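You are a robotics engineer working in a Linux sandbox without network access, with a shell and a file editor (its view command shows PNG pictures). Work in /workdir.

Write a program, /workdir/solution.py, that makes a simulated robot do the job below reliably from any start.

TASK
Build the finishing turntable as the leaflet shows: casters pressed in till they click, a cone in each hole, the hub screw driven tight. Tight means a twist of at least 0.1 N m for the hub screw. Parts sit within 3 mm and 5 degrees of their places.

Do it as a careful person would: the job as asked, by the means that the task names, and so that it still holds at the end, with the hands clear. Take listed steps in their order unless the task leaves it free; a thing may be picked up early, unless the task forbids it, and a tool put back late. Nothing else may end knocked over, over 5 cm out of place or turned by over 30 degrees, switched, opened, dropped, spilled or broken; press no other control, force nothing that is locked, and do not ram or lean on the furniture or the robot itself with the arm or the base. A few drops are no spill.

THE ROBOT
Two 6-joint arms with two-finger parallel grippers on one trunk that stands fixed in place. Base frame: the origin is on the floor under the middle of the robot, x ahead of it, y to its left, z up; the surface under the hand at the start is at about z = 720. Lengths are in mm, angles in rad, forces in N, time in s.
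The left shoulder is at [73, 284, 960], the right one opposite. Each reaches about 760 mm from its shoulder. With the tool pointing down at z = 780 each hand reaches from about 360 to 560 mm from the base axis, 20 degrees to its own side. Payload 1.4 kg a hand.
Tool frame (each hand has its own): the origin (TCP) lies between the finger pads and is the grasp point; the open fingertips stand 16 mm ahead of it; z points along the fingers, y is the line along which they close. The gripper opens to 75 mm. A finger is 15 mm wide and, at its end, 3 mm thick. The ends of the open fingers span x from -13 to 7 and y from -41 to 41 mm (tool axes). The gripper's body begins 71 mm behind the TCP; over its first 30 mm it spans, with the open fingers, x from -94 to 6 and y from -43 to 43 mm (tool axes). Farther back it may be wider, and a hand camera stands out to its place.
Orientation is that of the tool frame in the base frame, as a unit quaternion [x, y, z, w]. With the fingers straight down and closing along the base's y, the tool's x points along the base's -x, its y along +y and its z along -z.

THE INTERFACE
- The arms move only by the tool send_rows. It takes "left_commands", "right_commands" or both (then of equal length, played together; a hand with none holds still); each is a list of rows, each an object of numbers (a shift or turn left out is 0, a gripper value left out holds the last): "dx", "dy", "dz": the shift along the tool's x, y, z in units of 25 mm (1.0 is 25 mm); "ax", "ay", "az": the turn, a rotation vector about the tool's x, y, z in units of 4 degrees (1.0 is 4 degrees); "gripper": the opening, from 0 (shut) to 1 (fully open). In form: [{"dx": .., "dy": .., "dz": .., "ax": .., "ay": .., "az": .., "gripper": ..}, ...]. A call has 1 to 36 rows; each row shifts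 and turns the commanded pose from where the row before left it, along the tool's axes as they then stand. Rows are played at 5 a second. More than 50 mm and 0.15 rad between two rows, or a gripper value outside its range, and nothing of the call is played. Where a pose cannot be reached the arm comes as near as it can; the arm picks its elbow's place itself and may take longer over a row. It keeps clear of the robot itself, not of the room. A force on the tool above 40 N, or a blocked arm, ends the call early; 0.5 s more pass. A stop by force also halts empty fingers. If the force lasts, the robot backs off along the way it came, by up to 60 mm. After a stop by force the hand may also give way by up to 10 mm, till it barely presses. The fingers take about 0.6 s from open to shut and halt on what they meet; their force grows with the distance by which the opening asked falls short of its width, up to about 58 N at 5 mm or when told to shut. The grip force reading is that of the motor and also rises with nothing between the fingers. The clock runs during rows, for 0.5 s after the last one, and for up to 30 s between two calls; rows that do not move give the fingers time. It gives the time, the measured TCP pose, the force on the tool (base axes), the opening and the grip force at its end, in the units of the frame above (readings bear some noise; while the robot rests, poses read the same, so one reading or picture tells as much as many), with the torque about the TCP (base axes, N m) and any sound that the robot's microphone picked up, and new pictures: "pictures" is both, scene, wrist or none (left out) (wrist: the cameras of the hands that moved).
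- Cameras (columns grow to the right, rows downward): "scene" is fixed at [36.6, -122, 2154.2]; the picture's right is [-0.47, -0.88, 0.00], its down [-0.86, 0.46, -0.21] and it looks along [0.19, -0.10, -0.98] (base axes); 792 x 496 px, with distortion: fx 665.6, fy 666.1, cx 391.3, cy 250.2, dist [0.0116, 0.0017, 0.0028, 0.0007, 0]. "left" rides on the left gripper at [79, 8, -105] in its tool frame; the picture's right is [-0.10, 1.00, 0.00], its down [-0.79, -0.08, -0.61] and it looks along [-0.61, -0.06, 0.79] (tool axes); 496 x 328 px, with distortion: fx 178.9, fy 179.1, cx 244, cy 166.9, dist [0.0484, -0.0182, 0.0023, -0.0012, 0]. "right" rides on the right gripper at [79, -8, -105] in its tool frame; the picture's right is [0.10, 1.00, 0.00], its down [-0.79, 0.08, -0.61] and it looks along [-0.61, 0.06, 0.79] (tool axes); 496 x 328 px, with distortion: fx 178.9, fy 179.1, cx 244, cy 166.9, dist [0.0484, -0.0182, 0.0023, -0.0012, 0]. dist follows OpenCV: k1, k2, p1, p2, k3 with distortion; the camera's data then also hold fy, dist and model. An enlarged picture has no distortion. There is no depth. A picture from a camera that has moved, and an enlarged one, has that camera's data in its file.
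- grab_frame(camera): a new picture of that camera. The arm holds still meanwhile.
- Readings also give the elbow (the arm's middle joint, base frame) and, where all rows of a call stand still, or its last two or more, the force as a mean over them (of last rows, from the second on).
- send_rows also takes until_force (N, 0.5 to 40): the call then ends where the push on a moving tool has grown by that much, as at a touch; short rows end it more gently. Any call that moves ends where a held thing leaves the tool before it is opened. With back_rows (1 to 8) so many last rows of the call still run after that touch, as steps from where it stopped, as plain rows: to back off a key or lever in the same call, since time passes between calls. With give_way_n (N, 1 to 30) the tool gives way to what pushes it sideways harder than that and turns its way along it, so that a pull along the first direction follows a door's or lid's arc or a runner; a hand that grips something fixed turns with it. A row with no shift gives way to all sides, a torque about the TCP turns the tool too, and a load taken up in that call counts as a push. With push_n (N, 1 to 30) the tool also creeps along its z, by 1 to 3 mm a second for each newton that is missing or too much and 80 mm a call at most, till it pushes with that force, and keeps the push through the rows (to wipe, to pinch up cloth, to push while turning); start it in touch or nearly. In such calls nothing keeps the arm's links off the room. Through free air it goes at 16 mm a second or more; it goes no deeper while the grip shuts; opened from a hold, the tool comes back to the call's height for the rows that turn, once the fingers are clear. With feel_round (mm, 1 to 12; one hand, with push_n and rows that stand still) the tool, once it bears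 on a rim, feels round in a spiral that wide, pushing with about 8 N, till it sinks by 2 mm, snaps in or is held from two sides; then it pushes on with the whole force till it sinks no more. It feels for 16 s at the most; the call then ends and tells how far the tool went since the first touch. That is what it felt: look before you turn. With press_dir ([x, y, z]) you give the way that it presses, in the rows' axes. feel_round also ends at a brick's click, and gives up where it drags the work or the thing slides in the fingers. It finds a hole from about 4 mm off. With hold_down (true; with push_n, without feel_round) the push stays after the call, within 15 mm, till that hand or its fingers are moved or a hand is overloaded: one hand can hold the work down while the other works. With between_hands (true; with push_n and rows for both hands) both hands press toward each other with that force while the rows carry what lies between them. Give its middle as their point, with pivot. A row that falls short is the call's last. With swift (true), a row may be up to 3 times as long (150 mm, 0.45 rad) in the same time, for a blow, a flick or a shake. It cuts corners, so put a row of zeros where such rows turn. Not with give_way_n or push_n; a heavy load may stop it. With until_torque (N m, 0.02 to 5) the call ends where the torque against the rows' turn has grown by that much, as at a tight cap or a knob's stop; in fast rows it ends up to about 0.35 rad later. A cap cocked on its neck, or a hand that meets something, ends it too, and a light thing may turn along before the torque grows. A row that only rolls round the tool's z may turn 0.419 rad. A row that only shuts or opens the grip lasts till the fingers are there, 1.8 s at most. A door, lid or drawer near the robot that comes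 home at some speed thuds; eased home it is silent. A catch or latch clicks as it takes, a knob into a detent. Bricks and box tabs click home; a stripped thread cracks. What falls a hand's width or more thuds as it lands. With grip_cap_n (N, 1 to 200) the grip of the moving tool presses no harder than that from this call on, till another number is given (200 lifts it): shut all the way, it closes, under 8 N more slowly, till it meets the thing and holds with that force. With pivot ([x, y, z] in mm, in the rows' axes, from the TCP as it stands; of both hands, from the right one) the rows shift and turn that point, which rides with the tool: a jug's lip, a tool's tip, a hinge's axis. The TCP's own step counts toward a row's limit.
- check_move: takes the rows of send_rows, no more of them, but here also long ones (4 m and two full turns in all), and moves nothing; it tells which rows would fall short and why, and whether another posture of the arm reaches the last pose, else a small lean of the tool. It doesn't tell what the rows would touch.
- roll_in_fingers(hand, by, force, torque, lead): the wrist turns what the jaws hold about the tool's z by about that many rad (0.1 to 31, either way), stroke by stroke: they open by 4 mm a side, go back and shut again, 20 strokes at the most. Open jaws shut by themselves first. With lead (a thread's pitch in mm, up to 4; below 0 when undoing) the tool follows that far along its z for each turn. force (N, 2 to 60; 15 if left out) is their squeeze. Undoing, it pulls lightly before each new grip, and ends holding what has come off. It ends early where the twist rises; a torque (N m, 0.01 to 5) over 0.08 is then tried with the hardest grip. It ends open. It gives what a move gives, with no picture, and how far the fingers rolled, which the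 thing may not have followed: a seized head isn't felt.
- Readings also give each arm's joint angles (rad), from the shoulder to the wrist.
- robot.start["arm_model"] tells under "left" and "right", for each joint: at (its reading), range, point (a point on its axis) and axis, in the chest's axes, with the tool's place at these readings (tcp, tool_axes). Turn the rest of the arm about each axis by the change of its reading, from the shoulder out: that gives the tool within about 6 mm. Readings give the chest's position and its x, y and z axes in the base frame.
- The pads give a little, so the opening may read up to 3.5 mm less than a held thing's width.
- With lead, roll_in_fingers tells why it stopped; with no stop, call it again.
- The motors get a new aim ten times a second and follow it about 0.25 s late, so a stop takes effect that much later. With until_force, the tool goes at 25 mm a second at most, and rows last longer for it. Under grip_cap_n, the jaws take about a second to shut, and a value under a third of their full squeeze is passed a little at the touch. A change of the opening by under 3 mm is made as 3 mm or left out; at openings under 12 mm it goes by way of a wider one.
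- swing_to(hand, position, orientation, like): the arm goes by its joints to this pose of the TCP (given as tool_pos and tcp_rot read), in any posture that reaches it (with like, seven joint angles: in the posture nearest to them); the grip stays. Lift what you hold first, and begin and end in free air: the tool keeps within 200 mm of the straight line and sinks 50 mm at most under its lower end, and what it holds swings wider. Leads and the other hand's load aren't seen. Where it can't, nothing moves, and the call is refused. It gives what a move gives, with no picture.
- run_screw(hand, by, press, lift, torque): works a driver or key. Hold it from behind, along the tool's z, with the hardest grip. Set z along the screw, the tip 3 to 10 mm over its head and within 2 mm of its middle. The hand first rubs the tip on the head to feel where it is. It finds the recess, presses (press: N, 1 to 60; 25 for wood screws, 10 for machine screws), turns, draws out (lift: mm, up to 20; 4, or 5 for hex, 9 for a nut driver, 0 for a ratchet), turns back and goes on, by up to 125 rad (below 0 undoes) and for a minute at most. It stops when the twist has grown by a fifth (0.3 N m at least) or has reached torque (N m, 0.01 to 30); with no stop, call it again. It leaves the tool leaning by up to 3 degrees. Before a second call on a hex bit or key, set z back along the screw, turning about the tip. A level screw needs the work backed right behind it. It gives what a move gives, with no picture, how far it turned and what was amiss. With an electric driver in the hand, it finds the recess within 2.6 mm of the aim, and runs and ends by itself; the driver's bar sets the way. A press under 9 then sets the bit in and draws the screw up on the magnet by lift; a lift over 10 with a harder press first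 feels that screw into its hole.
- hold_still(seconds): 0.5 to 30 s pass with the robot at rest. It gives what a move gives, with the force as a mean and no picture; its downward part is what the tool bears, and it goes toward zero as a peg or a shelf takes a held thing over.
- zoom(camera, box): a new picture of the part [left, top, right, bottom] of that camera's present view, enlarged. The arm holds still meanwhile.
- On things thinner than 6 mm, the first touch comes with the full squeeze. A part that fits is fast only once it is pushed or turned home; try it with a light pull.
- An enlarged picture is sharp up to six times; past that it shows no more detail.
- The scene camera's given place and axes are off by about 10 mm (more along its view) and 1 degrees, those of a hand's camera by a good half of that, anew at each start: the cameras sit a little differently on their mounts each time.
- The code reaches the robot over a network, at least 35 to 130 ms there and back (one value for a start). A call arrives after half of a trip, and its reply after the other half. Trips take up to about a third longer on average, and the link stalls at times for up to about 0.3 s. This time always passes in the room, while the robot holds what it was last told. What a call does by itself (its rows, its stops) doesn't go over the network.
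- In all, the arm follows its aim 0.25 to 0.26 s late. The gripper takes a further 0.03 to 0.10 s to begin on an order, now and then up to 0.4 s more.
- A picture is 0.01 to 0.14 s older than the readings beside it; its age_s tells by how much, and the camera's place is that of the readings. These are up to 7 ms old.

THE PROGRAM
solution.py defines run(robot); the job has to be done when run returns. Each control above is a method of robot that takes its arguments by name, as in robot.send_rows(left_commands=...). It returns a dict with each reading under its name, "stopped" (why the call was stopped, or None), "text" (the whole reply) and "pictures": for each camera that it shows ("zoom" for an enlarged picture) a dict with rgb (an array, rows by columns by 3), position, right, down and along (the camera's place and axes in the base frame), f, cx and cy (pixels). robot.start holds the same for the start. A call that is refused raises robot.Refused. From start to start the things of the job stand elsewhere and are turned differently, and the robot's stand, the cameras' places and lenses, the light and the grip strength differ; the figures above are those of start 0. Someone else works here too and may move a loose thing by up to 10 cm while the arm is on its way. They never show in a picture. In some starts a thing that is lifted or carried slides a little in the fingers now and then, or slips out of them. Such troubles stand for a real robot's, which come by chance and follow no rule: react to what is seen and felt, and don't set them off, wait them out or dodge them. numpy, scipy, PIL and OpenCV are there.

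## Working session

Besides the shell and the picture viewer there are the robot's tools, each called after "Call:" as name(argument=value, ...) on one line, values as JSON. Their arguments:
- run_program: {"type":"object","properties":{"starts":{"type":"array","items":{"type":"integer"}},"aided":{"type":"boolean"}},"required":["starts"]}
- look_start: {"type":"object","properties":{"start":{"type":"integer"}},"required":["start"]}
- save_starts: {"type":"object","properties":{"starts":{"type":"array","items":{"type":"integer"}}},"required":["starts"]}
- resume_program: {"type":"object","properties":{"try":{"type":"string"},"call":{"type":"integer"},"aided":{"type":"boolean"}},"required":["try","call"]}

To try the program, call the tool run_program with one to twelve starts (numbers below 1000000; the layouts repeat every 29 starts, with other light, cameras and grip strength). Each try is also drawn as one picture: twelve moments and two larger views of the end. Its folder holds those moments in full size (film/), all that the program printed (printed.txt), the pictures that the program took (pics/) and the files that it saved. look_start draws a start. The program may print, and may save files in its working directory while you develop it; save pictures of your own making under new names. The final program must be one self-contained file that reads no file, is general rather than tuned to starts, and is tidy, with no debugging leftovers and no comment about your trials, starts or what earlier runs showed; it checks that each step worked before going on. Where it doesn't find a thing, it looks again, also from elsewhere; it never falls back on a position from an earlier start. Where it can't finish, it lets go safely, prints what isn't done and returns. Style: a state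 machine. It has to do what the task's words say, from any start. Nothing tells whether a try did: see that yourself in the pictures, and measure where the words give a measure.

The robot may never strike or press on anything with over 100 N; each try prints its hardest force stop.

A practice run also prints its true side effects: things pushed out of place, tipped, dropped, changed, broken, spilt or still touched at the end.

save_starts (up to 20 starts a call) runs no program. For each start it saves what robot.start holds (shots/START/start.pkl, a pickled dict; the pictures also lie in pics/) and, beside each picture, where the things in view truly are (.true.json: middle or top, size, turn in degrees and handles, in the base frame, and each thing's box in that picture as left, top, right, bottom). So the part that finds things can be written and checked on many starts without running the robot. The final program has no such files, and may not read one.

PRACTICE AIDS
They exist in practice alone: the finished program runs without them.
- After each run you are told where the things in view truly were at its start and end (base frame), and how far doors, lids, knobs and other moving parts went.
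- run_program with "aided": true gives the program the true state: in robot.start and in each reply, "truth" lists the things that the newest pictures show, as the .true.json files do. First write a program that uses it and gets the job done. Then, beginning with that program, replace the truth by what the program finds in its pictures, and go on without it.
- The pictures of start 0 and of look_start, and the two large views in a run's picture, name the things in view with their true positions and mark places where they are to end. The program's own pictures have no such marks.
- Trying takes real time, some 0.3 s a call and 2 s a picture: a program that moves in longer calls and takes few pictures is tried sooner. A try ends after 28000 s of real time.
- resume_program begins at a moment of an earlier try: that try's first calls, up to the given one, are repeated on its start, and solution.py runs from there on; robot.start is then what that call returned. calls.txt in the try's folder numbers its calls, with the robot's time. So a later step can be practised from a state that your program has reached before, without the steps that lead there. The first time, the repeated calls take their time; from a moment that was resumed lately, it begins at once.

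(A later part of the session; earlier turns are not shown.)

```bash
cd /workdir; cat src/d_shapes.py
```

```text
# ---------------------------------------------------------------- shapes of the kit and the hand

TABLE = 720.0


def box_distance(points, low, high):
    outside = np.maximum(np.asarray(low) - points, points - np.asarray(high))
    return length(np.maximum(outside, 0)) + np.minimum(outside.max(-1), 0)


def pillar_distance(points, x, y, radius, low, high):
    flat = np.stack([np.hypot(points[..., 0] - x, points[..., 1] - y), points[..., 2]], -1)
    return box_distance(flat, (-1e3, low), (radius, high))


class Plate:
    """A flat wooden part with holes; its origin is the middle of its underside.
    Pillars and screw heads on it are given as x, y, radius and height of the top."""

    def __init__(self, name, half, thickness, holes, hole_radius, pillars=(), hole_floor=0.0):
        self.name, self.half, self.thickness, self.pillars = name, half, thickness, pillars
        self.holes, self.hole_radius, self.hole_floor = np.array(holes, float).reshape(-1, 2), hole_radius, hole_floor
        self.turns = 6 if len(half) == 1 else 2
        if len(half) == 1:
            self.rim = ring(half[0], thickness, 40)
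            self.outline = Edges.circle(half[0], thickness, 90, contrast=-1)
        else:
            self.rim = np.array([[a * half[0], b * half[1], thickness] for a, b in ((1, 1), (-1, 1), (-1, -1), (1, -1))])
            self.outline = Edges.join([Edges.line(a, b, unit((a + b) * [1, 1, 0]), 20, -1)
                                       for a, b in zip(self.rim, np.roll(self.rim, -1, 0))])
        self.all_edges = Edges.join([self.outline] + [Edges.circle(hole_radius, thickness, 16, hole, 1)
                                                      for hole in self.holes])
        self.extent, self.middle = length(self.rim).max() + 10, np.array([[0, 0, thickness / 2]])
        self.spheres = np.c_[ring(half[0] - thickness / 2, thickness / 2, 36), np.full(36, thickness / 2)]

    def hole(self, index):
        return np.r_[self.holes[index], self.thickness]

    def turned_like(self, T, other):
        """Of the poses that look the same as T, the one nearest to the other."""
        poses = T @ turn(2, 2 * np.pi * np.arange(self.turns) / self.turns)
        return poses[(poses[:, :3, 0] @ other[:3, 0]).argmax()]

    def edges(self, view, T):
        return self.all_edges

    def hulls(self, T):
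        pillars = [np.r_[ring(radius, self.thickness, 12, (x, y)), ring(radius, top, 12, (x, y))]
                   for x, y, radius, top in self.pillars]
        return [carry(T, points) for points in [np.r_[self.rim, self.rim * [1, 1, 0]]] + pillars]

    def emboss(self, ground, T):
        FINE.fill(ground, carry(T, self.rim * [*1 - 2.5 / np.resize(self.half, 2), 1]), T[2, 3] + self.thickness)
        for hole in self.holes:
            FINE.fill(ground, carry(T, ring(self.hole_radius + 1.2, 0, 16, hole)), T[2, 3] + self.hole_floor)
        for x, y, radius, top in self.pillars:
            FINE.fill(ground, carry(T, ring(radius - 1.2, 0, 16, (x, y))), T[2, 3] + top)

    def distance(self, points):
        if len(self.half) == 1:
            nearest = pillar_distance(points, 0, 0, self.half[0], 0, self.thickness)
        else:
            nearest = box_distance(points, self.rim[2] * [1, 1, 0], self.rim[0])
        for x, y, radius, top in self.pillars:
            nearest = np.minimum(nearest, pillar_distance(points, x, y, radius, 0, top))
        return nearest


class Block(Plate):
    """A plate so thick that its sides show."""

    def edges(self, view, T):
        return Edges.box(self.rim[2] * [1, 1, 0], self.rim[0], carry(inverse(T), view.eye[None])[0], outline_only=True)


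class Hole:
    """The dark mouth of a hole; its origin is in the middle."""

    middle = np.zeros((1, 3))

    def __init__(self, radius):
        self.rim = Edges.circle(radius, 0, 40, contrast=1)

    def edges(self, view, T):
        return self.rim


class Solid:
    """A turned part; its origin is the middle of its lower end.

    The profile is a closed outline of radius and height, anticlockwise. Rests are the tilts at
    which it lies still on a flat top, and odd rests the unlikely ones among them. Metal shows its
    colour only where it mirrors the room above."""

    def __init__(self, name, profile, colour, rests, odd_rests=(), metal=False, bore=0.0):
        self.name, self.colour, self.rests, self.odd_rests, self.metal = name, colour, rests, odd_rests, metal
        self.profile = np.array(profile, float)
        self.radius, self.height = self.profile.max(0)
        self.extent = length(self.profile).max()
        self.middle = np.array([[0, 0, self.height / 2]])
        self.stretches = [(a, b) for a, b in zip(self.profile, np.roll(self.profile, -1, 0)) if a[0] + b[0] > 0]
        corners = np.r_[self.profile, [[0, 0], [0, self.height]]]
        self.outer = cv2.convexHull(corners.astype(np.float32))[:, 0].astype(float)
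        self.faces = unit((np.roll(self.outer, -1, 0) - self.outer)[:, ::-1] * [1, -1])
        self.hull = np.concatenate([ring(r, z, 16) for r, z in self.outer if r > 0] + [[[0, 0, self.height]]])
        self.section = cv2.fillPoly(np.zeros((int(self.height * 8) + 17, int(self.radius * 8) + 9), np.uint8),
                                    [np.round(self.profile * 8 + [0, 8]).astype(np.int32)], 1)
        self.section = cv2.erode(self.section, np.ones((3, 3), np.uint8))
        self.spheres = np.c_[self.hull[::2], np.zeros(len(self.hull[::2]))]
        self._spread_probes(bore)

    def _spread_probes(self, bore):
        """Points all over the surface, with normal, area and colour; a bore counts as a dark lid."""
        spacing = np.sqrt(self.radius * (self.radius + self.height)) / 5
        ends = [z for r, z in self.profile if r == bore]
        skins = [(a, b, self.colour) for a, b in self.stretches if max(a[0], b[0]) > bore]
        if bore:
            skins += [(np.array([0, min(ends)]), np.array([bore, min(ends)]), DARK),
                      (np.array([bore, max(ends)]), np.array([0, max(ends)]), DARK)]
        probes = []
        for a, b, colour in skins:
            out, up = unit(b - a)[::-1] * [1, -1]
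            count = int(np.ceil(length(b - a) / spacing))
            for r, z in a + (b - a) * ((np.arange(count) + 0.5) / count)[:, None]:
                around = max(int(2 * np.pi * r / spacing), 4)
                area = 2 * np.pi * r * length(b - a) / count / around
                probes.append(np.c_[ring(r, z, around), ring(out, up, around), np.tile([area, colour], (around, 1))])
        probes = np.concatenate(probes)
        self.points, self.normals, self.areas = probes[:, :3], probes[:, 3:6], probes[:, 6]
        self.colours = probes[:, 7].astype(int)
        self.skin = np.concatenate([self.points[self.colours != DARK]] + [ring(r, z, 16) for r, z in self.profile])
        self.bulk = (self.areas @ self.points / self.areas.sum())[None]
        directions = leaning(np.zeros(3), *grid(np.arange(0, 360, 15), np.arange(0, 181, 5)).T)[:, None, :3, 2]
        self.unhidden = ~self.hides(self.points + 0.3 * self.normals, directions).reshape(24, 37, -1)

    def hides(self, points, directions):
        """Whether the part itself lies in the way from points on it along directions."""
        hidden = False
        for step in np.geomspace(0.6, 2 * self.extent, 22):
            way = points + step * directions
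            row = np.clip(np.round(way[..., 2] * 8 + 8).astype(int), 0, self.section.shape[0] - 1)
            column = np.minimum(np.round(np.hypot(way[..., 0], way[..., 1]) * 8).astype(int), self.section.shape[1] - 1)
            hidden = hidden | (self.section[row, column] > 0)
        return hidden

    def areas_seen(self, eyes):
        """The probes' areas, or zero where the part hides them from the eyes (in its own axes)."""
        toward = unit(eyes - self.middle)
        heading, tilt = np.degrees([np.arctan2(toward[:, 1], toward[:, 0]), np.arccos(np.clip(toward[:, 2], -1, 1))])
        return self.areas * self.unhidden[np.rint(heading / 15).astype(int) % 24, np.rint(tilt / 5).astype(int)]

    def edges(self, view, T):
        eye = carry(inverse(T), view.eye[None])[0]
        parts = [Edges.circle(r, z, int(np.clip(3 * r, 12, 40))) for r, z in self.profile if r > 2]
        for a, b in self.stretches:
            out, up = unit(b - a)[::-1] * [1, -1]
            cosine = (a[0] - (eye[2] - a[1]) * up / max(out, 0.01)) / max(length(eye[:2]), 1e-6)
            if out > 0.2 and length(b - a) > 1.5 and abs(cosine) < 1:
                for side in (-1, 1):
                    around = turn(2, np.arctan2(eye[1], eye[0]) + side * np.arccos(cosine))
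                    start, end, normal = carry(around, np.array([(a[0], 0, a[1]), (b[0], 0, b[1]), (out, 0, up)]))
                    parts.append(Edges.line(start, end, normal, int(length(b - a) / 1.6) + 1))
        edges = Edges.join(parts)
        return edges[~self.hides(edges.points, unit(eye - edges.points))]

    def hulls(self, T):
        return [carry(T, self.hull)]

    def distance(self, points):
        flat = np.stack([length(points[..., :2]), points[..., 2]], -1)
        sides = self.faces[:, 0] > -0.5
        return (flat @ self.faces[sides].T - (self.faces * self.outer).sum(1)[sides]).max(-1)


class Rod(Solid):
    """A turned part that is told by its lengthwise edges alone."""

    def edges(self, view, T):
        edges = super().edges(view, T)
        return edges[abs(edges.tangents[:, 2]) > 0.9]


class Driver:
    """The electric driver; its origin is the tip of its bit, and its grip pads face along y."""

    name = "driver"
    BODY = np.array([[-20.0, -19.7, 114.0], [20.0, 19.7, 244.0]])
    BAR = np.array([[-28.0, -4.0, 98.0], [20.0, 4.0, 106.0]])
    SHAFT_RADIUS, COLLAR, REST = 3.4, (14.0, 87.0), TABLE + 6
    APPROACH, DRAW = 75.0, 78.0
    extent, middle = 245.0, np.array([[0, 0, 120.0]])
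    spheres = np.r_[grid([0], [0], np.arange(3.4, 87, 8), [SHAFT_RADIUS]), grid([0], [0], [110, 140, 170, 200, 225], [29])]

    def edges(self, view, T):
        eye = carry(inverse(T), view.eye[None])[0]
        body = Edges.box(*self.BODY, eye, outline_only=True)
        body.points[:, :2] *= 1 - 0.05 * abs(np.sin(2 * np.arctan2(eye[1], eye[0])))
        bar = Edges.box(self.BAR[0], self.BAR[1] * [-0.8, 1, 1], eye, outline_only=True)
        return Edges.join([body[body.points[:, 2] < 235], bar[bar.points[:, 0] < -16.1]])

    def emboss(self, ground, T):
        FINE.fill(ground, carry(T, ring(self.COLLAR[0], 0, 12)), T[2, 3] + self.BODY[1, 2])

    def hulls(self, T):
        collar = np.r_[ring(self.COLLAR[0], self.COLLAR[1], 12), ring(self.COLLAR[0], self.BODY[0, 2], 12)]
        shaft = np.r_[ring(self.SHAFT_RADIUS, 0, 8), ring(self.SHAFT_RADIUS, self.COLLAR[1], 8)]
        return [carry(T, points) for points in (grid(*self.BODY.T), grid(*self.BAR.T), collar, shaft)]

    def distance(self, points):
        return np.minimum.reduce([box_distance(points, *self.BODY), box_distance(points, *self.BAR),
                                  pillar_distance(points, 0, 0, self.COLLAR[0], 0, self.BODY[0, 2])])


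class Fingers:
    """The gripper in its tool frame. Each section of a finger is z, least x, greatest x, thickness."""

    TIP = 16.0
    SECTIONS = np.array([[16, -7.5, 5.5, 3], [-11, -26, 6.5, 7], [-35, -47, 7.5, 17], [-52, -94, 8, 23], [-71, -94, 9, 27]])
    BODY = np.array([[x, y, z] for x in (-97, 8) for y in (-66, 66) for z in (-71, -100)], float)
    INNER_EDGE = ((3.5, 16.0), (-5.8, 16.0), (-19.0, -1.5), (-29.0, -13.0))
    OUTER_EDGE = ((2.3, 14.0), (6.3, -10.0), (13.4, -28.0))

    def edges(self, view, T):
        parts = []
        for side in (-1, 1):
            face = side * view.opening / 2
            ridge = [(6.5, face + side * thickness, z) for thickness, z in self.OUTER_EDGE]
            parts += [Edges.line(a, b, (0, side, 0), 10) for a, b in zip(ridge, ridge[1:])]
            parts.append(Edges.line((5, face + 0.4 * side, self.TIP), (5, face + 1.8 * side, self.TIP), (1, 0, 1), 4))
            if view.opening / 2 > side * carry(inverse(T), view.eye[None])[0, 1] + 6:
                inner = [(x, face, z) for x, z in self.INNER_EDGE]
                parts += [Edges.line(a, b, (0, -side, 0), 7) for a, b in zip(inner, inner[1:])]
        return Edges.join(parts)

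    def spheres(self, opening):
        """The whole hand as rows of x, y, z and radius."""
        balls = []
        for z in (14.5, 10.5, 6.5, 2, -3, -8, -14, -21, -30, -42, -58):
            low, high, thickness = (np.interp(-z, -self.SECTIONS[:, 0], self.SECTIONS[:, k]) for k in (1, 2, 3))
            across = np.linspace(low + thickness / 2, high - thickness / 2, 4)
            balls.append(grid(across, np.array([-0.5, 0.5]) * (opening + thickness), [z], [thickness / 2]))
        heels = grid([-92], np.outer([-1, 1], opening / 2 + np.array([2, 21])).ravel(), [-54], [2])
        return np.concatenate(balls + [heels, grid([-82, -57, -32, -7], [-50, -25, 0, 25, 50], [-86], [16]),
                                       grid([-44], [0], [-120, -155, -190], [40]),
                                       grid([10, 35, 60], [0], [-125], [15]), [[86, 0, -114, 18]]])

    def hulls(self, T, opening, margin=1.0):
        pieces = [self.BODY]
        for side in (-1, 1):
            corners = [[[x, side * (opening / 2 + y), z + margin] for x in (low - margin, high + margin)
                        for y in (-margin, thickness + margin)] for z, low, high, thickness in self.SECTIONS]
            pieces += [np.array(a + b) for a, b in zip(corners, corners[1:])]
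        return [carry(T, piece) for piece in pieces]


class Balls:
    """Spheres given as rows of x, y, z and radius."""

    def __init__(self, spheres):
        self.spheres, self.middle = spheres, spheres[:, :3].mean(0)[None]
        self.extent = (length(spheres[:, :3] - self.middle) + spheres[:, 3]).max()

    def distance(self, points):
        return np.minimum.reduce([length(points - ball[:3]) - ball[3] for ball in self.spheres])


FINGERS, DRIVER = Fingers(), Driver()
BASE = Plate("base", (86, 86), 21, ring(64, 0, 6)[:, :2], 8.0, [(0, 0, 6, 67)])
PLATTER = Plate("platter", (92,), 12, ring(70, 0, 6)[:, :2], 4.0, [(0, 0, 22, 28)])
PLATTER_RIM = Plate("platter's rim", PLATTER.half, PLATTER.thickness, (), 0)
CASTER_TRAY = Plate("caster tray", (48, 78), 18, grid([-27, 27], [-54, 0, 54]), 8.7, [(0, y, 4.5, 19) for y in (-71, 71)])
CONE_TRAY = Plate("cone tray", (53, 88), 18, grid([-30, 30], [-60, 0, 60]), 4.7, [(0, y, 4.5, 19) for y in (-81, 81)])
HUB_TRAY = Plate("hub tray", (28, 85), 18, [(0, -60)], 3.5, [(0, 56, 5.5, 30), (0, -78, 4.5, 19), (0, 78, 4.5, 19)], 10.0)
BLOCK = Block("driver block", (35, 52.5), 70, [(0, 0)], 4.5)

CONE = Solid("cone", [(0, 0), (2.9, 0), (3.9, 1), (3.9, 8), (14, 8), (14, 17.8), (1, 45.6), (0, 46)], YELLOW, (0, 38, 115))
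CASTER = Solid("caster", [(0, 0), (6.7, 0), (7.9, 1.2), (7.9, 10), (11, 10), (11, 19), (10, 20), (6.2, 20), (4.5, 22.4),
                          (2, 23.7), (0, 24)], STEEL, (0, 72), (90, 155, 180), metal=True)
SLEEVE = Solid("sleeve", [(7.2, 0), (9, 0), (10, 1), (10, 45), (9, 46), (7.2, 46), (6.2, 45), (6.2, 1)],
               YELLOW, (0, 90), metal=True, bore=6.2)
WASHER = Solid("washer", [(3.3, 3.6), (10.2, 3.6), (10.2, 0.8), (11, 0), (17, 0), (17, 8), (16, 9), (4.1, 9), (3.3, 8.2)],
               BLACK, (0, 90, 180), metal=True, bore=3.3)
SCREW = Solid("screw", [(0, 0), (2.9, 0), (2.9, 16), (5.4, 16), (5.4, 18.5), (4, 20), (0, 20)], STEEL, (81, 180), metal=True)
HEAD = Solid("screw head", [(0, 13), (2.9, 13), *SCREW.profile[2:]], STEEL, ())
BIT = Solid("bit", [(0, 0), (0.8, 0), (2.8, 8.5), (2.8, 24.5), (3.4, 25), (3.4, 86), (8.5, 86), (14.3, 94), (14.3, 113), (0, 113)], STEEL, ())
SHAFT = Rod("shaft", BIT.profile, STEEL, ())


def handled(shape, width, grips, stages, weight):
    """Tell how a part is handled: its width (mm) between the fingers, the heights on its axis at which they
    take it, the tilts at which it may be set down on the table, and its weight (N)."""
    shape.width, shape.grips, shape.stages, shape.weight = width, grips, stages, weight


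handled(CONE, 28, [15], (0, 41, 115), 0.1)
handled(CASTER, 22, [17], (0, 72, 100), 0.3)
handled(SLEEVE, 20, [36], (0, 90), 0.7)
handled(WASHER, 34, [6, 3], (0, 12, 90, 95, 180), 0.1)
handled(SCREW, 10.8, [17.5], (81,), 0.05)
handled(PLATTER, 44, [19.5], (0,), 2.0)
handled(DRIVER, 43, range(150, 200, 8), (), 4.3)
KIT = {CASTER: 6, SLEEVE: 1, CONE: 6, WASHER: 1, SCREW: 1}
```

```bash
cd /workdir; cat src/c_view.py; cat t95.py
```

```text
# ---------------------------------------------------------------- pictures and edge fitting

YELLOW, STEEL, BLACK, DARK, GREEN, RED, BROWN, BARE, WOOD, PALE, GLARE = range(11)


def ramp(value, none, full):
    return np.clip((value - none) / (full - none), 0, 1)


def picture_pose(picture):
    axes = np.array([picture["right"], picture["down"], picture["along"]], float).T
    T = placed(np.eye(4), picture["position"])
    T[:3, :3] = Rotation.from_matrix(axes).as_matrix()
    return T


def sample(image, uv):
    """Bilinear samples of an image at pixel positions (... x 2)."""
    flat = np.asarray(uv, np.float32).reshape(-1, 2)
    count = len(flat)
    grid = np.zeros((-(-max(count, 1) // 1024) * 1024, 2), np.float32)
    grid[:count] = flat
    out = cv2.remap(image, grid.reshape(-1, 1024, 2), None, cv2.INTER_LINEAR, borderMode=cv2.BORDER_REPLICATE)
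    return out.reshape((-1,) + image.shape[2:])[:count].reshape(np.shape(uv)[:-1] + image.shape[2:])


class View:
    """One undistorted picture of a hand camera, with the arm's state when it was taken."""

    def __init__(self, picture, hand, q, play, opening):
        self.rgb = np.ascontiguousarray(picture["rgb"], np.uint8)
        self.focal, self.centre = float(picture["f"]), np.array([picture["cx"], picture["cy"]], float)
        self.size = np.array(self.rgb.shape[1::-1])
        self.hand, self.q, self.play, self.opening = hand, q, play, opening
        self.smooth = cv2.GaussianBlur(self.rgb.astype(np.float32), (0, 0), 0.7)
        self.clear = np.ones(self.rgb.shape[:2], np.uint8)
        self.pose = self.tool = None

    @property
    def eye(self):
        return place(self.pose)

    def project(self, points):
        local = (points - self.eye) @ self.pose[:3, :3]
        return local[..., :2] / np.maximum(local[..., 2:], 1.0) * self.focal + self.centre

    def scale(self, point):
        """Pixels per mm at a point."""
        return self.focal / np.maximum((point - self.eye) @ self.pose[:3, 2], 1.0)

    def rays(self, uv):
        flat = (np.asarray(uv, float) - self.centre) / self.focal
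        return unit(np.concatenate([flat, np.ones_like(flat[..., :1])], -1) @ self.pose[:3, :3].T)

    def at_height(self, uv, z):
        rays = self.rays(uv)
        return self.eye + rays * (z - self.eye[2]) / np.minimum(rays[..., 2:], -0.02)

    def open_at(self, uv, border=2):
        """Which pixel positions lie in the picture and are not hidden by the robot."""
        return ((uv > border) & (uv < self.size - 1 - border)).all(-1) & (self.clear[self.index(uv)] > 0)

    def index(self, uv):
        column, row = np.moveaxis(np.clip(uv + 0.5, 0, self.size - 1).astype(int), -1, 0)
        return row, column

    def paint(self, mask, hulls, value=1):
        """Fill the outlines of convex point sets into a mask."""
        for points in hulls:
            uv = np.clip(self.project(points), -5000, 5000)
            cv2.fillConvexPoly(mask, cv2.convexHull(np.round(uv * 8).astype(np.int32)), value, shift=3)
        return mask

    def colours(self, woods=()):
        """How far each pixel is of each colour of the kit. Woods are the outlines of wooden things,
        on which a grey or a pale yellow must be purer to count, and a glare brighter."""
        red, green, blue = np.moveaxis(self.smooth, -1, 0)
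        warmth, richness = (red - blue) / (red + blue + 14), (green - blue) / (green + blue + 14)
        limit, least, glaring = (np.full(warmth.shape, value, np.float32) for value in (0.15, 0.15, 190))
        for hulls in woods:
            inside = cv2.dilate(self.paint(self.blank(), hulls), np.ones((5, 5))) > 0
            if inside.sum() > 50:
                limit[inside] = np.clip(0.5 * np.median(warmth[inside]), 0.03, 0.15)
                least[inside] = np.clip(np.median(richness[inside]) + 0.08, 0.15, 0.3)
                glaring[inside] = max(np.median(green[inside]) + 25, 190)
        grey = ramp(warmth - limit, 0.04, -0.04) * ramp((green - red) / (green + red + 14), 0.16, 0.10)
        brown = (warmth > 0.13) & (warmth < 0.62) & (green > 0.53 * red - 2) & (green < 0.88 * red)
        plain = brown & (warmth > 0.2) & (green < 0.8 * red)
        table = float(np.percentile(red[plain], 35)) if plain.sum() > 500 else 60.0
        yellow = ramp(richness, 0.36, 0.52) * ramp(green / (red + 1) + 0.6 * np.maximum(richness - 0.5, 0), 0.52, 0.62)
        maps = {YELLOW: yellow * ramp(green / (red + 1), 1.2, 1.05),
                STEEL: grey * ramp(green / table, 0.6, 1.2),
                BLACK: grey * ramp(green / table, 2.4, 1.5) * ramp(green / table, 0.08, 0.2),
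                DARK: ramp(red / table, 1.0, 0.5),
                GREEN: ramp((green - red) / (green + red + 14), 0.12, 0.25) * ramp((green - blue) / (green + blue + 14), 0.08, 0.18),
                RED: (red > 2.8 * np.maximum(green, blue)) & (red > 0.9 * table + 10),
                BROWN: brown & ((warmth < 0.5) | (red < 2.0 * table)),
                BARE: brown & (warmth > 0.17) & (green < 0.84 * red) & (red < 2.0 * table),
                WOOD: (warmth > 0.04) & (warmth < 0.55) & (green > 0.62 * red) & (red > 1.7 * table),
                PALE: ramp(richness - least, 0, 0.06) * ramp(abs(green / (red + 1) - 0.95), 0.15, 0.1),
                GLARE: (green > glaring) & (green > 0.945 * red) & (blue < green + 6)}
        return np.dstack([maps[key] for key in sorted(maps)]).astype(np.float32)

    def alone(self):
        """The same picture in its camera's own frame, with nothing masked."""
        other = copy.copy(self)
        other.pose, other.clear = np.eye(4), np.ones_like(self.clear)
        return other

    def from_frame(self, T):
        """The same picture with its camera placed in the axes of a pose."""
        other = copy.copy(self)
        other.pose = inverse(T) @ self.pose
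        return other

    def without(self, hulls):
        """The same picture with these outlines masked."""
        other = copy.copy(self)
        other.clear = self.paint(self.clear.copy(), [hull for hull in hulls if self.scale(hull).max() < 50], 0)
        return other

    def without_yellow(self):
        other = copy.copy(self)
        other.clear = self.clear * cv2.erode((self.colours()[..., YELLOW] < 0.5).astype(np.uint8), np.ones((5, 5)))
        return other

    def blank(self):
        return np.zeros(self.rgb.shape[:2], np.uint8)


class Edges:
    """Points on a shape's visible edges: place, tangent, outward direction, and whether
    the outside is brighter (+1), darker (-1) or either (0)."""

    def __init__(self, points, tangents, outward, contrast=0.0):
        self.points, self.tangents, self.outward = points, tangents, outward
        self.contrast = np.broadcast_to(np.asarray(contrast, float), len(points))

    def __getitem__(self, keep):
        return Edges(self.points[keep], self.tangents[keep], self.outward[keep], self.contrast[keep])

    def shifted(self, by):
        return Edges(self.points + by, self.tangents, self.outward, self.contrast)

    @staticmethod
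    def join(parts):
        fields = ("points", "tangents", "outward", "contrast")
        return Edges(*(np.concatenate([getattr(part, name) for part in parts]) for name in fields))

    @staticmethod
    def circle(radius, z, count, centre=(0.0, 0.0), contrast=0.0):
        outward = ring(1.0, 0.0, count)
        return Edges(ring(radius, z, count, centre), outward[:, [1, 0, 2]] * [-1, 1, 0], outward, contrast)

    @staticmethod
    def line(a, b, outward, count, contrast=0.0):
        a, b = np.array(a, float), np.array(b, float)
        points = a + (b - a) * ((np.arange(count) + 0.5) / count)[:, None]
        return Edges(points, np.tile(unit(b - a), (count, 1)), np.tile(np.array(outward, float), (count, 1)), contrast)

    @staticmethod
    def box(low, high, eye, outline_only=False):
        """The edges of a box that are seen from the eye."""
        corners, parts = np.array([low, high], float), []
        for along, a, b in grid(range(3), range(2), range(2)):
            i, j = (along + 1) % 3, (along + 2) % 3
            ends, outward = corners.copy(), np.zeros(3)
            ends[:, [i, j]], outward[[i, j]] = (corners[a, i], corners[b, j]), (2 * a - 1, 2 * b - 1)
            faces = (outward * (eye - ends[0]) > 0).sum()
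            if faces == 1 or faces == 2 and not outline_only:
                parts.append(Edges.line(*ends, outward, int(length(ends[1] - ends[0]) / 5) + 1))
        return Edges.join(parts)

    def seen(self, view, T):
        """World points, their pixels and their outward normals in the picture."""
        world = carry(T, self.points)
        R = np.swapaxes(T[..., :3, :3], -1, -2)
        uv = view.project(world)
        along = unit(view.project(world + 0.1 * self.tangents @ R) - uv)
        normal = along[..., ::-1] * [1, -1]
        side = ((view.project(world + 0.1 * self.outward @ R) - uv) * normal).sum(-1)
        return world, uv, normal * np.where(side < 0, -1, 1)[..., None]


def edge_strength(inner, outer, contrast):
    """How much two neighbouring colours differ, relative to their brightness."""
    change = (outer - inner) / (outer + inner + 30.0)
    grey = change.mean(-1)
    tint = length(change - grey[..., None])
    return np.where(grey * contrast < 0, 0.15, 1.0) * np.sqrt(grey ** 2 + 1.5 * tint ** 2)


def find_edges(view, uv, normal, contrast, reach):
    """Search along the normals; gives the offset (px) and strength of the likeliest edge."""
    steps = np.arange(-np.ceil(reach) - 1.5, np.ceil(reach) + 1.6, 0.5)
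    colours = sample(view.smooth, uv[:, None] + normal[:, None] * steps[:, None])
    strength = edge_strength(colours[:, :-4], colours[:, 4:], contrast[:, None])
    slope = length(colours[:, 4:] - colours[:, :-4])
    offsets = steps[2:-2]
    peak = (slope[:, 1:-1] >= slope[:, :-2]) & (slope[:, 1:-1] >= slope[:, 2:])
    merit = peak * np.tanh(strength[:, 1:-1] / 0.15) * np.exp(-0.5 * (offsets[1:-1] / (0.7 * reach)) ** 2)
    best, rows = merit.argmax(1) + 1, np.arange(len(uv))
    before, at, after = slope[rows, best - 1], slope[rows, best], slope[rows, best + 1]
    fraction = np.clip(0.5 * (before - after) / np.minimum(before - 2 * at + after, -1e-6), -1, 1)
    return offsets[best] + 0.5 * fraction, strength[rows, best] * (merit.max(1) > 0)


def edge_score(edges, poses, view, gap_mm):
    """For each of many poses, how well the edges part different colours; hidden points count as fair."""
    world, uv, normal = edges.seen(view, poses)
    across = normal * np.maximum(gap_mm * view.scale(world), 1.0)[..., None]
    strength = edge_strength(sample(view.smooth, uv - across), sample(view.smooth, uv + across), edges.contrast)
    return np.where(view.open_at(uv), np.tanh(strength / 0.2), 0.3).mean(-1)


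class Fit:
    """A fitted pose, the information (6 x 6) that the pictures gave, the share of the shape's edge
    points that were in sight, their number to a view, and the share of them that met an edge."""

    def __init__(self, pose, information=np.zeros((6, 6)), in_sight=0.0, count=0, support=0.0):
        self.pose, self.information, self.in_sight, self.count, self.support = pose, information, in_sight, count, support


def spread_matrix(degrees, mm, axes=None):
    """Inverse covariance of a pose step with the given spreads, along the given axes."""
    weights = np.diag(1 / np.r_[np.radians(np.broadcast_to(degrees, 3)), np.broadcast_to(mm, 3)] ** 2)
    frame = np.kron(np.eye(2), np.eye(3) if axes is None else axes)
    return frame @ weights @ frame.T


def fit_pose(shape, start, views, prior, reaches=(3.0, 2.0, 1.2, 0.8), anchor=None):
    """Fit a shape's edges in the views, searching as far as the reaches (mm) in turn.
    The prior is an inverse covariance about the anchor pose (or the start)."""
    T, anchor = start, start if anchor is None else anchor
    for reach_mm in reaches:
        rows, gaps, weights, widths, shares = [], [], [], [], []
        for view in views:
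            edges = shape.edges(view, T)
            world, uv, normal = edges.seen(view, T)
            keep = view.open_at(uv)
            shares.append(keep.mean())
            if keep.sum() < 5:
                continue
            world, uv, normal = world[keep], uv[keep], normal[keep]
            scale = view.scale(world)
            reach = float(np.clip(reach_mm * np.median(scale), 1.5, 30))
            gap, strength = find_edges(view, uv, normal, edges.contrast[keep], reach)
            lateral = np.c_[normal, -(normal * (uv - view.centre)).sum(1) / view.focal]
            push = lateral @ view.pose[:3, :3].T * scale[:, None]
            noise = np.hypot(0.5, 0.15 * scale)
            rows.append(np.c_[np.cross(world - place(T), push), push] / noise[:, None])
            gaps.append(gap / noise)
            weights.append(np.tanh(strength / 0.07) ** 2)
            widths.append(np.maximum(0.35 * reach / noise, 1.0))
        if not rows:
            return Fit(T)
        J, gap, weight, width = (np.concatenate(v) for v in (rows, gaps, weights, widths))
        step, pull = np.zeros(6), step_between(T, anchor)
        for slack in (2.0, 1.4, 1.0, 1.0):
            trust = 0.3 * weight / (1 + ((gap - J @ step) / (width * slack)) ** 2) ** 2
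            information = J.T @ (J * trust[:, None])
            step = np.linalg.solve(information + prior, J.T @ (trust * gap) + prior @ pull)
        T = nudged(T, step)
    support = float(np.mean(weight * np.exp(-0.5 * ((gap - J @ step) / 1.3) ** 2)))
    return Fit(T, information, max(shares), len(gap) / len(rows), support)
exec(open('snap.py').read())
ims=[]
for s in range(80,88):
    vs=[v for v in views(f'038_start{s}',60,999) if v.tag=='GIVE_UP']
    for v in vs: v.tag=str(s); ims.append(cv2.resize(draw(v,[]),(326,216),interpolation=cv2.INTER_AREA))
    while len(ims)%3: ims.append(ims[0]*0)
while len(ims)%6: ims.append(ims[0]*0)
cv2.imwrite('view/a.png',np.vstack([np.hstack(ims[i:i+6]) for i in range(0,len(ims),6)]))
```

```bash
cd /workdir; cat src/h_scene.py; grep -n "def find_driver" -A48 src/f_plates.py; grep -n "def find_bit" -A30 src/*.py | cut -d- -f3- | head -50
```

```text
# ---------------------------------------------------------------- what lies where

class Thing:
    """A shape at a pose; the agreement tells how well the pictures bore it out."""

    def __init__(self, shape, pose, agreement=1.0):
        self.shape, self.pose, self.agreement = shape, pose, agreement

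    @property
    def middle(self):
        return carry(self.pose, self.shape.middle)[0]

    def hulls(self):
        return self.shape.hulls(self.pose)

    def distance(self, points):
        return self.shape.distance(carry(inverse(self.pose), points))


class Seat(Thing):
    """A part's place on a plate. Its foot lies at a point of the plate's axes, and meets the rim of its
    hole that much higher (entry); so much of the seated part is out of sight (buried)."""

    def __init__(self, scene, shape, plate, foot, entry, buried=0.0):
        self.scene, self.shape, self.plate, self.foot, self.entry, self.buried = scene, shape, plate, foot, entry, buried

    @property
    def pose(self):
        return self.scene.fixtures[self.plate].pose @ shift(*self.foot)

    @property
    def mouth(self):
        """The part's pose as it meets the rim."""
        return self.pose @ shift(z=self.entry)

    def edges(self, view, T):
        edges = self.shape.edges(view, T)
        return edges[edges.points[:, 2] > self.buried - 0.1]

    def find(self, views):
        """The pose of the part at this seat, if views show one; both are in the seat's axes."""
        prior, reaches = spread_matrix(4, 3), (4.0, 2.5, 1.5, 1.0, 0.6)
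        fit = fit_pose(self, np.eye(4), views, prior, reaches)
        if fit.support < 0.55:
            x, y, lift, heading, tilt = grid([-1.5, 0, 1.5], [-1.5, 0, 1.5], np.arange(0, 6.1, 1.5), range(0, 360, 30), range(5, 26, 5)).T
            starts = leaning(np.c_[x, y, lift + self.buried], heading, tilt) @ shift(z=-self.buried)
            scores = sum(edge_score(self.edges(view, np.eye(4)), starts, view, 0.7) for view in views)
            askew = max((fit_pose(self, start, views, prior, reaches[2:]) for start in starts[np.argsort(-scores)[:6]]),
                        key=lambda fit: fit.support)
            fit = askew if askew.support > fit.support + 0.05 else fit
        coloured = self.shape is not CONE or max(cone_votes(view, fit.pose) for view in views) > 0.3
        return fit.pose if coloured and fit.support > 0.35 else None

    def holds(self, pose):
        """Whether a part at a pose (in this seat's axes) sits in its place."""
        if pose is None:
            return False
        return length(carry(pose, self.shape.middle) - self.shape.middle)[0] < (2.2 if self.shape is SCREW else 2.8) and tilt_of(pose) < 6


class Laden:
    """A plate with parts in its seats. All of them hide edges, and cones add their outlines."""

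    def __init__(self, plate, seats):
        self.plate, self.seats = plate, seats

    def edges(self, view, T):
        hidden, parts = view.blank(), []

        def shown(edges, outside=0.0):
            _, uv, normal = edges.seen(view, T)
            return edges[hidden[view.index(uv + outside * normal)] == 0]

        standing = [(seat.shape.hulls(T @ shift(*seat.foot))[0], seat) for seat in self.seats]
        standing += [(hull, None) for hull in self.plate.hulls(T)[1:]]
        for hull, seat in sorted(standing, key=lambda pair: length(pair[0].mean(0) - view.eye)):
            if view.scale(hull).max() < 50:
                view.paint(hidden, [hull])
                if seat and seat.shape is CONE:
                    parts.append(shown(seat.edges(view, T @ shift(*seat.foot)).shifted(seat.foot), 2.0))
        return Edges.join(parts + [shown(self.plate.all_edges)])


class Raster:
    """A square grid over the table; rows run along x and columns along y."""

    LOW, HIGH = np.array([100.0, -880.0]), np.array([900.0, 720.0])

    def __init__(self, cell):
        self.cell = cell
        self.shape = tuple(((self.HIGH - self.LOW) / cell).astype(int))

    def points(self, z):
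        return grid(*[low + self.cell * np.arange(n) for low, n in zip(self.LOW, self.shape)], [z]).reshape(self.shape + (3,))

    def index(self, points):
        cells = np.clip(np.rint((points[..., :2] - self.LOW) / self.cell), 0, np.array(self.shape) - 1).astype(int)
        return cells[..., 0], cells[..., 1]

    def fill(self, image, points, value):
        corners = np.rint((points[:, 1::-1] - self.LOW[::-1]) / self.cell * 8).astype(np.int32)
        return cv2.fillConvexPoly(image, cv2.convexHull(corners), float(value), shift=3)

    def seen_from(self, view, image, z):
        """The image, laid out level at height z, as the view's camera would see it."""
        axes = np.array([[0, self.cell, self.LOW[0]], [self.cell, 0, self.LOW[1]], [0, 0, z]]) - np.outer(view.eye, [0, 0, 1])
        lens = np.array([[view.focal, 0, view.centre[0]], [0, view.focal, view.centre[1]], [0, 0, 1]])
        return cv2.warpPerspective(image, lens @ view.pose[:3, :3].T @ axes, view.rgb.shape[1::-1], flags=cv2.INTER_NEAREST)


FINE, COARSE = Raster(1.0), Raster(4.0)


def disc(radius):
    return cv2.getStructuringElement(cv2.MORPH_ELLIPSE, (2 * int(round(radius)) + 1,) * 2)


def from_above(views, z, colour):
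    """For each cell of the coarse raster at height z: how well it is seen, and the vote for a colour."""
    points = COARSE.points(z)
    seen, votes = np.zeros(COARSE.shape), np.zeros(COARSE.shape)
    for view in views:
        uv, scale = view.project(points), view.scale(points)
        weight = view.open_at(uv) * (scale < 50) * np.minimum(scale, 1.5) * unit(view.eye - points)[..., 2] ** 4
        seen += weight
        votes += weight * sample(view.colours()[..., colour].copy(), uv)
    return seen, votes / np.maximum(seen, 1e-9)


class Scene:
    """The wooden things and the driver (fixtures), the loose parts, and the parts already fitted."""

    SHELF, SHOULDER = ((-200, -600, 826), (184, 600, 915)), (60, 300, 60, 826, 1010)

    def __init__(self):
        self.fixtures, self.loose, self.fitted, self.arms = {}, [], [], {}
        self.ground = np.full(FINE.shape, TABLE, np.float32)
        self.crowded, self.clutter = np.zeros(COARSE.shape, bool), np.full(COARSE.shape, TABLE)
        self.littered, self.wall = self.crowded, Raster.LOW[1]

    @property
    def crowding(self):
        """How deep (mm) each cell of the coarse raster lies in a crowded patch."""
        return COARSE.cell * cv2.distanceTransform(np.uint8(self.crowded), cv2.DIST_L2, 5)

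    def distance(self, points, skip=()):
        """How far points are from everything but the things to skip; exact only up to 50 mm."""
        nearest = np.minimum.reduce([points[..., 2] - self.clutter[COARSE.index(points)], points[..., 1] - self.wall,
                                     box_distance(points, *self.SHELF), pillar_distance(abs(points), *self.SHOULDER)])
        low, high = points.reshape(-1, 3).min(0), points.reshape(-1, 3).max(0)
        for thing in [*self.fixtures.values(), *self.loose, *self.fitted, *self.arms.values()]:
            middle, reach = thing.middle, thing.shape.extent + 50
            if thing not in skip and box_distance(middle, low, high) < reach:
                close = ((points - middle) ** 2).sum(-1) < reach ** 2
                nearest[close] = np.minimum(nearest[close], thing.distance(points[close]))
        return nearest

    def set_fixture(self, shape, pose):
        self.fixtures.setdefault(shape, Thing(shape, pose)).pose = pose
        self.lay_ground()

    def remove(self, thing):
        self.loose = [part for part in self.loose if part is not thing]
        self.fixtures.pop(thing.shape, None)
        self.lay_ground()

    def lay_ground(self):
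        """Lay out the heights at which parts can rest."""
        self.ground[:] = TABLE
        for thing in sorted(self.fixtures.values(), key=lambda thing: thing.middle[2]):
            thing.shape.emboss(self.ground, thing.pose)

    def covered(self, things, margin):
        """The cells of the coarse raster that lie under these things or within a margin of them."""
        mask = np.zeros(COARSE.shape, np.uint8)
        for hull in (hull for thing in things for hull in thing.hulls()):
            COARSE.fill(mask, hull, 1)
        return cv2.dilate(mask, disc(margin / COARSE.cell)) > 0

    def map_clutter(self, views):
        """Mark as crowded all that is neither table nor kit: the floor, the wall, the leaflet and other kits.
        The deeper in such a patch, the taller it may be. Mark as littered all that isn't bare table."""
        littered = (from_above(views, TABLE + 8, BARE)[1] < 0.6) & ~self.covered(self.fixtures.values(), 16)
        self.littered = cv2.morphologyEx(littered.astype(np.uint8), cv2.MORPH_OPEN, np.ones((2, 2))) > 0
        seen, brown = from_above(views, TABLE + 5, BROWN)
        foreign = (((brown < 0.35) | (seen < 0.01)) & ~self.covered(self.fixtures.values(), 12)).astype(np.uint8)
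        broad = cv2.morphologyEx(foreign, cv2.MORPH_OPEN, disc(6))
        self.crowded = cv2.morphologyEx(broad, cv2.MORPH_CLOSE, disc(10)) > 0
        self.crowded &= ~self.covered(self.fixtures.values(), 12)
        near, far = COARSE.index(np.array([[290, 0], [560, 0]]))[0]
        standing = self.crowded.astype(np.uint8)
        standing[:near] = standing[near]
        depth = COARSE.cell * cv2.distanceTransform(standing, cv2.DIST_L2, 5)
        self.clutter = TABLE + np.minimum(45 * cv2.dilate(standing, disc(1)) + 2 * depth, 300)
        self.wall = COARSE.LOW[1] + COARSE.cell * np.median(standing[near:far].argmin(1)) - 20

    def crowded_round(self, point, radius):
        """The share of a circle round a point that is crowded."""
        return self.crowded[COARSE.index(point + ring(radius, 0, 12))].mean()

    def free_spots(self, part, near, count):
        """Roomy spots on the table for a part, well spread, and the nearer to a point the better."""
        others = [thing for thing in [*self.fixtures.values(), *self.loose] if thing is not part]
        taken = self.crowded | self.covered(others, 0) | self.littered & ~self.covered([part], 12)
        room, apart = (COARSE.cell * cv2.distanceTransform((~mask).astype(np.uint8), cv2.DIST_L2, 5) for mask in (taken, self.crowded))
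        points = COARSE.points(TABLE)
        spare = np.minimum(room - part.shape.extent, apart - 120)
        fit = (spare > 0) & (points[..., 0] > 270) & (points[..., 0] < 600) & (abs(points[..., 1]) < 560)
        points, merit = points[fit], (np.minimum(spare, 60) - 0.08 * length(points - near))[fit]
        spots = []
        while len(points) and len(spots) < count:
            spots.append(points[merit.argmax(), :2])
            elsewhere = length(points[:, :2] - spots[-1]) > 90
            points, merit = points[elsewhere], merit[elsewhere]
        return np.array(spots).reshape(-1, 2)

    def ground_at(self, points):
        return self.ground[FINE.index(points)]

    def dropped(self, solid, spots):
        """Poses of a part let down onto the ground; a spot is its middle's x and y, its heading and its tilt."""
        poses = leaning(np.c_[spots[:, :2], np.zeros(len(spots))], spots[:, 2], spots[:, 3]) @ shift(z=-solid.height / 2)
        skin = carry(poses, solid.skin)
        poses[:, 2, 3] += (self.ground_at(skin) - skin[..., 2]).max(1)
        return poses

    def holes(self):
        plates = [thing for thing in self.fixtures.values() if isinstance(thing.shape, Plate)]
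        spots = [carry(t.pose, np.array([(x, y, 0) for x, y, *_ in [*t.shape.holes, *t.shape.pillars]])) for t in plates]
        return np.concatenate(spots + [np.zeros((0, 3))])[:, :2]
135:def find_driver(views):
136-    """The poses of the driver's block and of the driver standing in it, or None."""
137-    bars = []
138-    for view in views:
139-        maps = view.colours()
140-        beside_green = cv2.dilate((maps[..., GREEN] > 0.7).astype(np.uint8), disc(view.focal / 18))
141-        rows, columns = np.nonzero(maps[..., RED] * beside_green * view.clear)
142-        if len(rows) > 3:
143-            bars.append((view, view.at_height([np.median(columns), np.median(rows)], DRIVER.REST + DRIVER.BAR[:, 2].mean())))
144-    if not bars:
145-        return None
146-    views, bar = [view for view, _ in bars], np.median([point for _, point in bars], axis=0)
147-    across = np.arange(-45, 46, 3.0)
148-    spots = grid(bar[0] + across, bar[1] + across, [TABLE], range(0, 180, 10))
149-    poses = leaning(spots[:, :3], spots[:, 3], 0)
150-    scores = np.zeros(len(poses))
151-    for heading in range(0, 180, 10):
152-        some = spots[:, 3] == heading
153-        scores[some] = sum(edge_score(BLOCK.edges(view, placed(poses[some][0], bar * [1, 1, 0] + [0, 0, TABLE])), poses[some], view, 3.0)
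154-                           for view in views)
155-    block = fit_pose(BLOCK, poses[scores.argmax()], views, LEVEL, (5.0, 3.0, 1.5, 1.0))
156-    away = place(block.pose) - bar
157-    start = leaning([*place(block.pose)[:2], DRIVER.REST], np.degrees(np.arctan2(away[1], away[0])), 0)
158-    driver = fit_pose(DRIVER, start, views, spread_matrix((0.5, 0.5, 10), 0.5))
159-    return (block.pose, driver.pose) if block.support > 0.35 else None
160-
161-
162-def pin(view, shape, pose, others, span=7.0):
163-    """Shift a view's camera by up to a span (mm) so that it shows a shape at its pose; other things help to find it."""
164-    across = np.linspace(-span, span, 21)
165-    moves = shift(*(grid(across, across, [0]) @ view.pose[:3, :3].T).T)
166-    scores = sum(edge_score(thing.edges(view, T), moves @ T, view, span / 9) for thing, T in [(shape, pose), *others])
167-    view.pose = inverse(moves[scores.argmax()]) @ view.pose
168-    fit = fit_pose(shape, pose, [view], spread_matrix(1, (2, 2, 0.3), view.pose[:3, :3]), (2.0, 1.2, 0.8, 0.6))
169-    view.pose = shift(*(carry(pose, shape.middle) - carry(fit.pose, shape.middle))[0]) @ view.pose
170-    return fit.support
171-
172-
173-def find_bit(views, guess, span):
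174-    """The pose of the driver's bit, up to a span (mm) off the guess, and how well the views bear it out."""
175-    lines = []
176-    for view in views:
177-        sight = unit((place(guess) - view.eye) * [1, 1, 0])
178-        poses = np.array([nudged(guess, np.r_[sight * np.radians(lean), np.cross([0, 0, offset], sight)])
179-                          for offset, lean in grid(np.arange(-span, span, 0.4), np.arange(-4, 4.1, 0.4))])
180-        start = poses[edge_score(SHAFT.edges(view, guess), poses, view, 0.6).argmax()]
181-        lines.append(fit_pose(SHAFT, start, [view], spread_matrix(1, (3, 3, 0.1)), (1.5, 1, 0.6)))
182-    information = spread_matrix(4, (10, 10, 0.01)) + sum(line.information for line in lines)
183-    pose = nudged(guess, np.linalg.solve(information, sum(line.information @ step_between(guess, line.pose) for line in lines)))
src/f_plates.py:173:def find_bit(views, guess, span):
    """The pose of the driver's bit, up to a span (mm) off the guess, and how well the views bear it out."""
    lines = []
    for view in views:
        sight = unit((place(guess) - view.eye) * [1, 1, 0])
        poses = np.array([nudged(guess, np.r_[sight * np.radians(lean), np.cross([0, 0, offset], sight)])
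                          for offset, lean in grid(np.arange(-span, span, 0.4), np.arange(-4, 4.1, 0.4))])
        start = poses[edge_score(SHAFT.edges(view, guess), poses, view, 0.6).argmax()]
        lines.append(fit_pose(SHAFT, start, [view], spread_matrix(1, (3, 3, 0.1)), (1.5, 1, 0.6)))
    information = spread_matrix(4, (10, 10, 0.01)) + sum(line.information for line in lines)
    pose = nudged(guess, np.linalg.solve(information, sum(line.information @ step_between(guess, line.pose) for line in lines)))
    poses = pose @ shift(z=np.arange(-span, span, 0.4))
    pose = poses[sum(edge_score(BIT.edges(view, pose), poses, view, 0.8) for view in views).argmax()]
    pose = fit_pose(BIT, pose, views, spread_matrix(0.01, (0.01, 0.01, 2)), (1.5, 1, 0.6)).pose
    return pose, min(line.support for line in lines)
```

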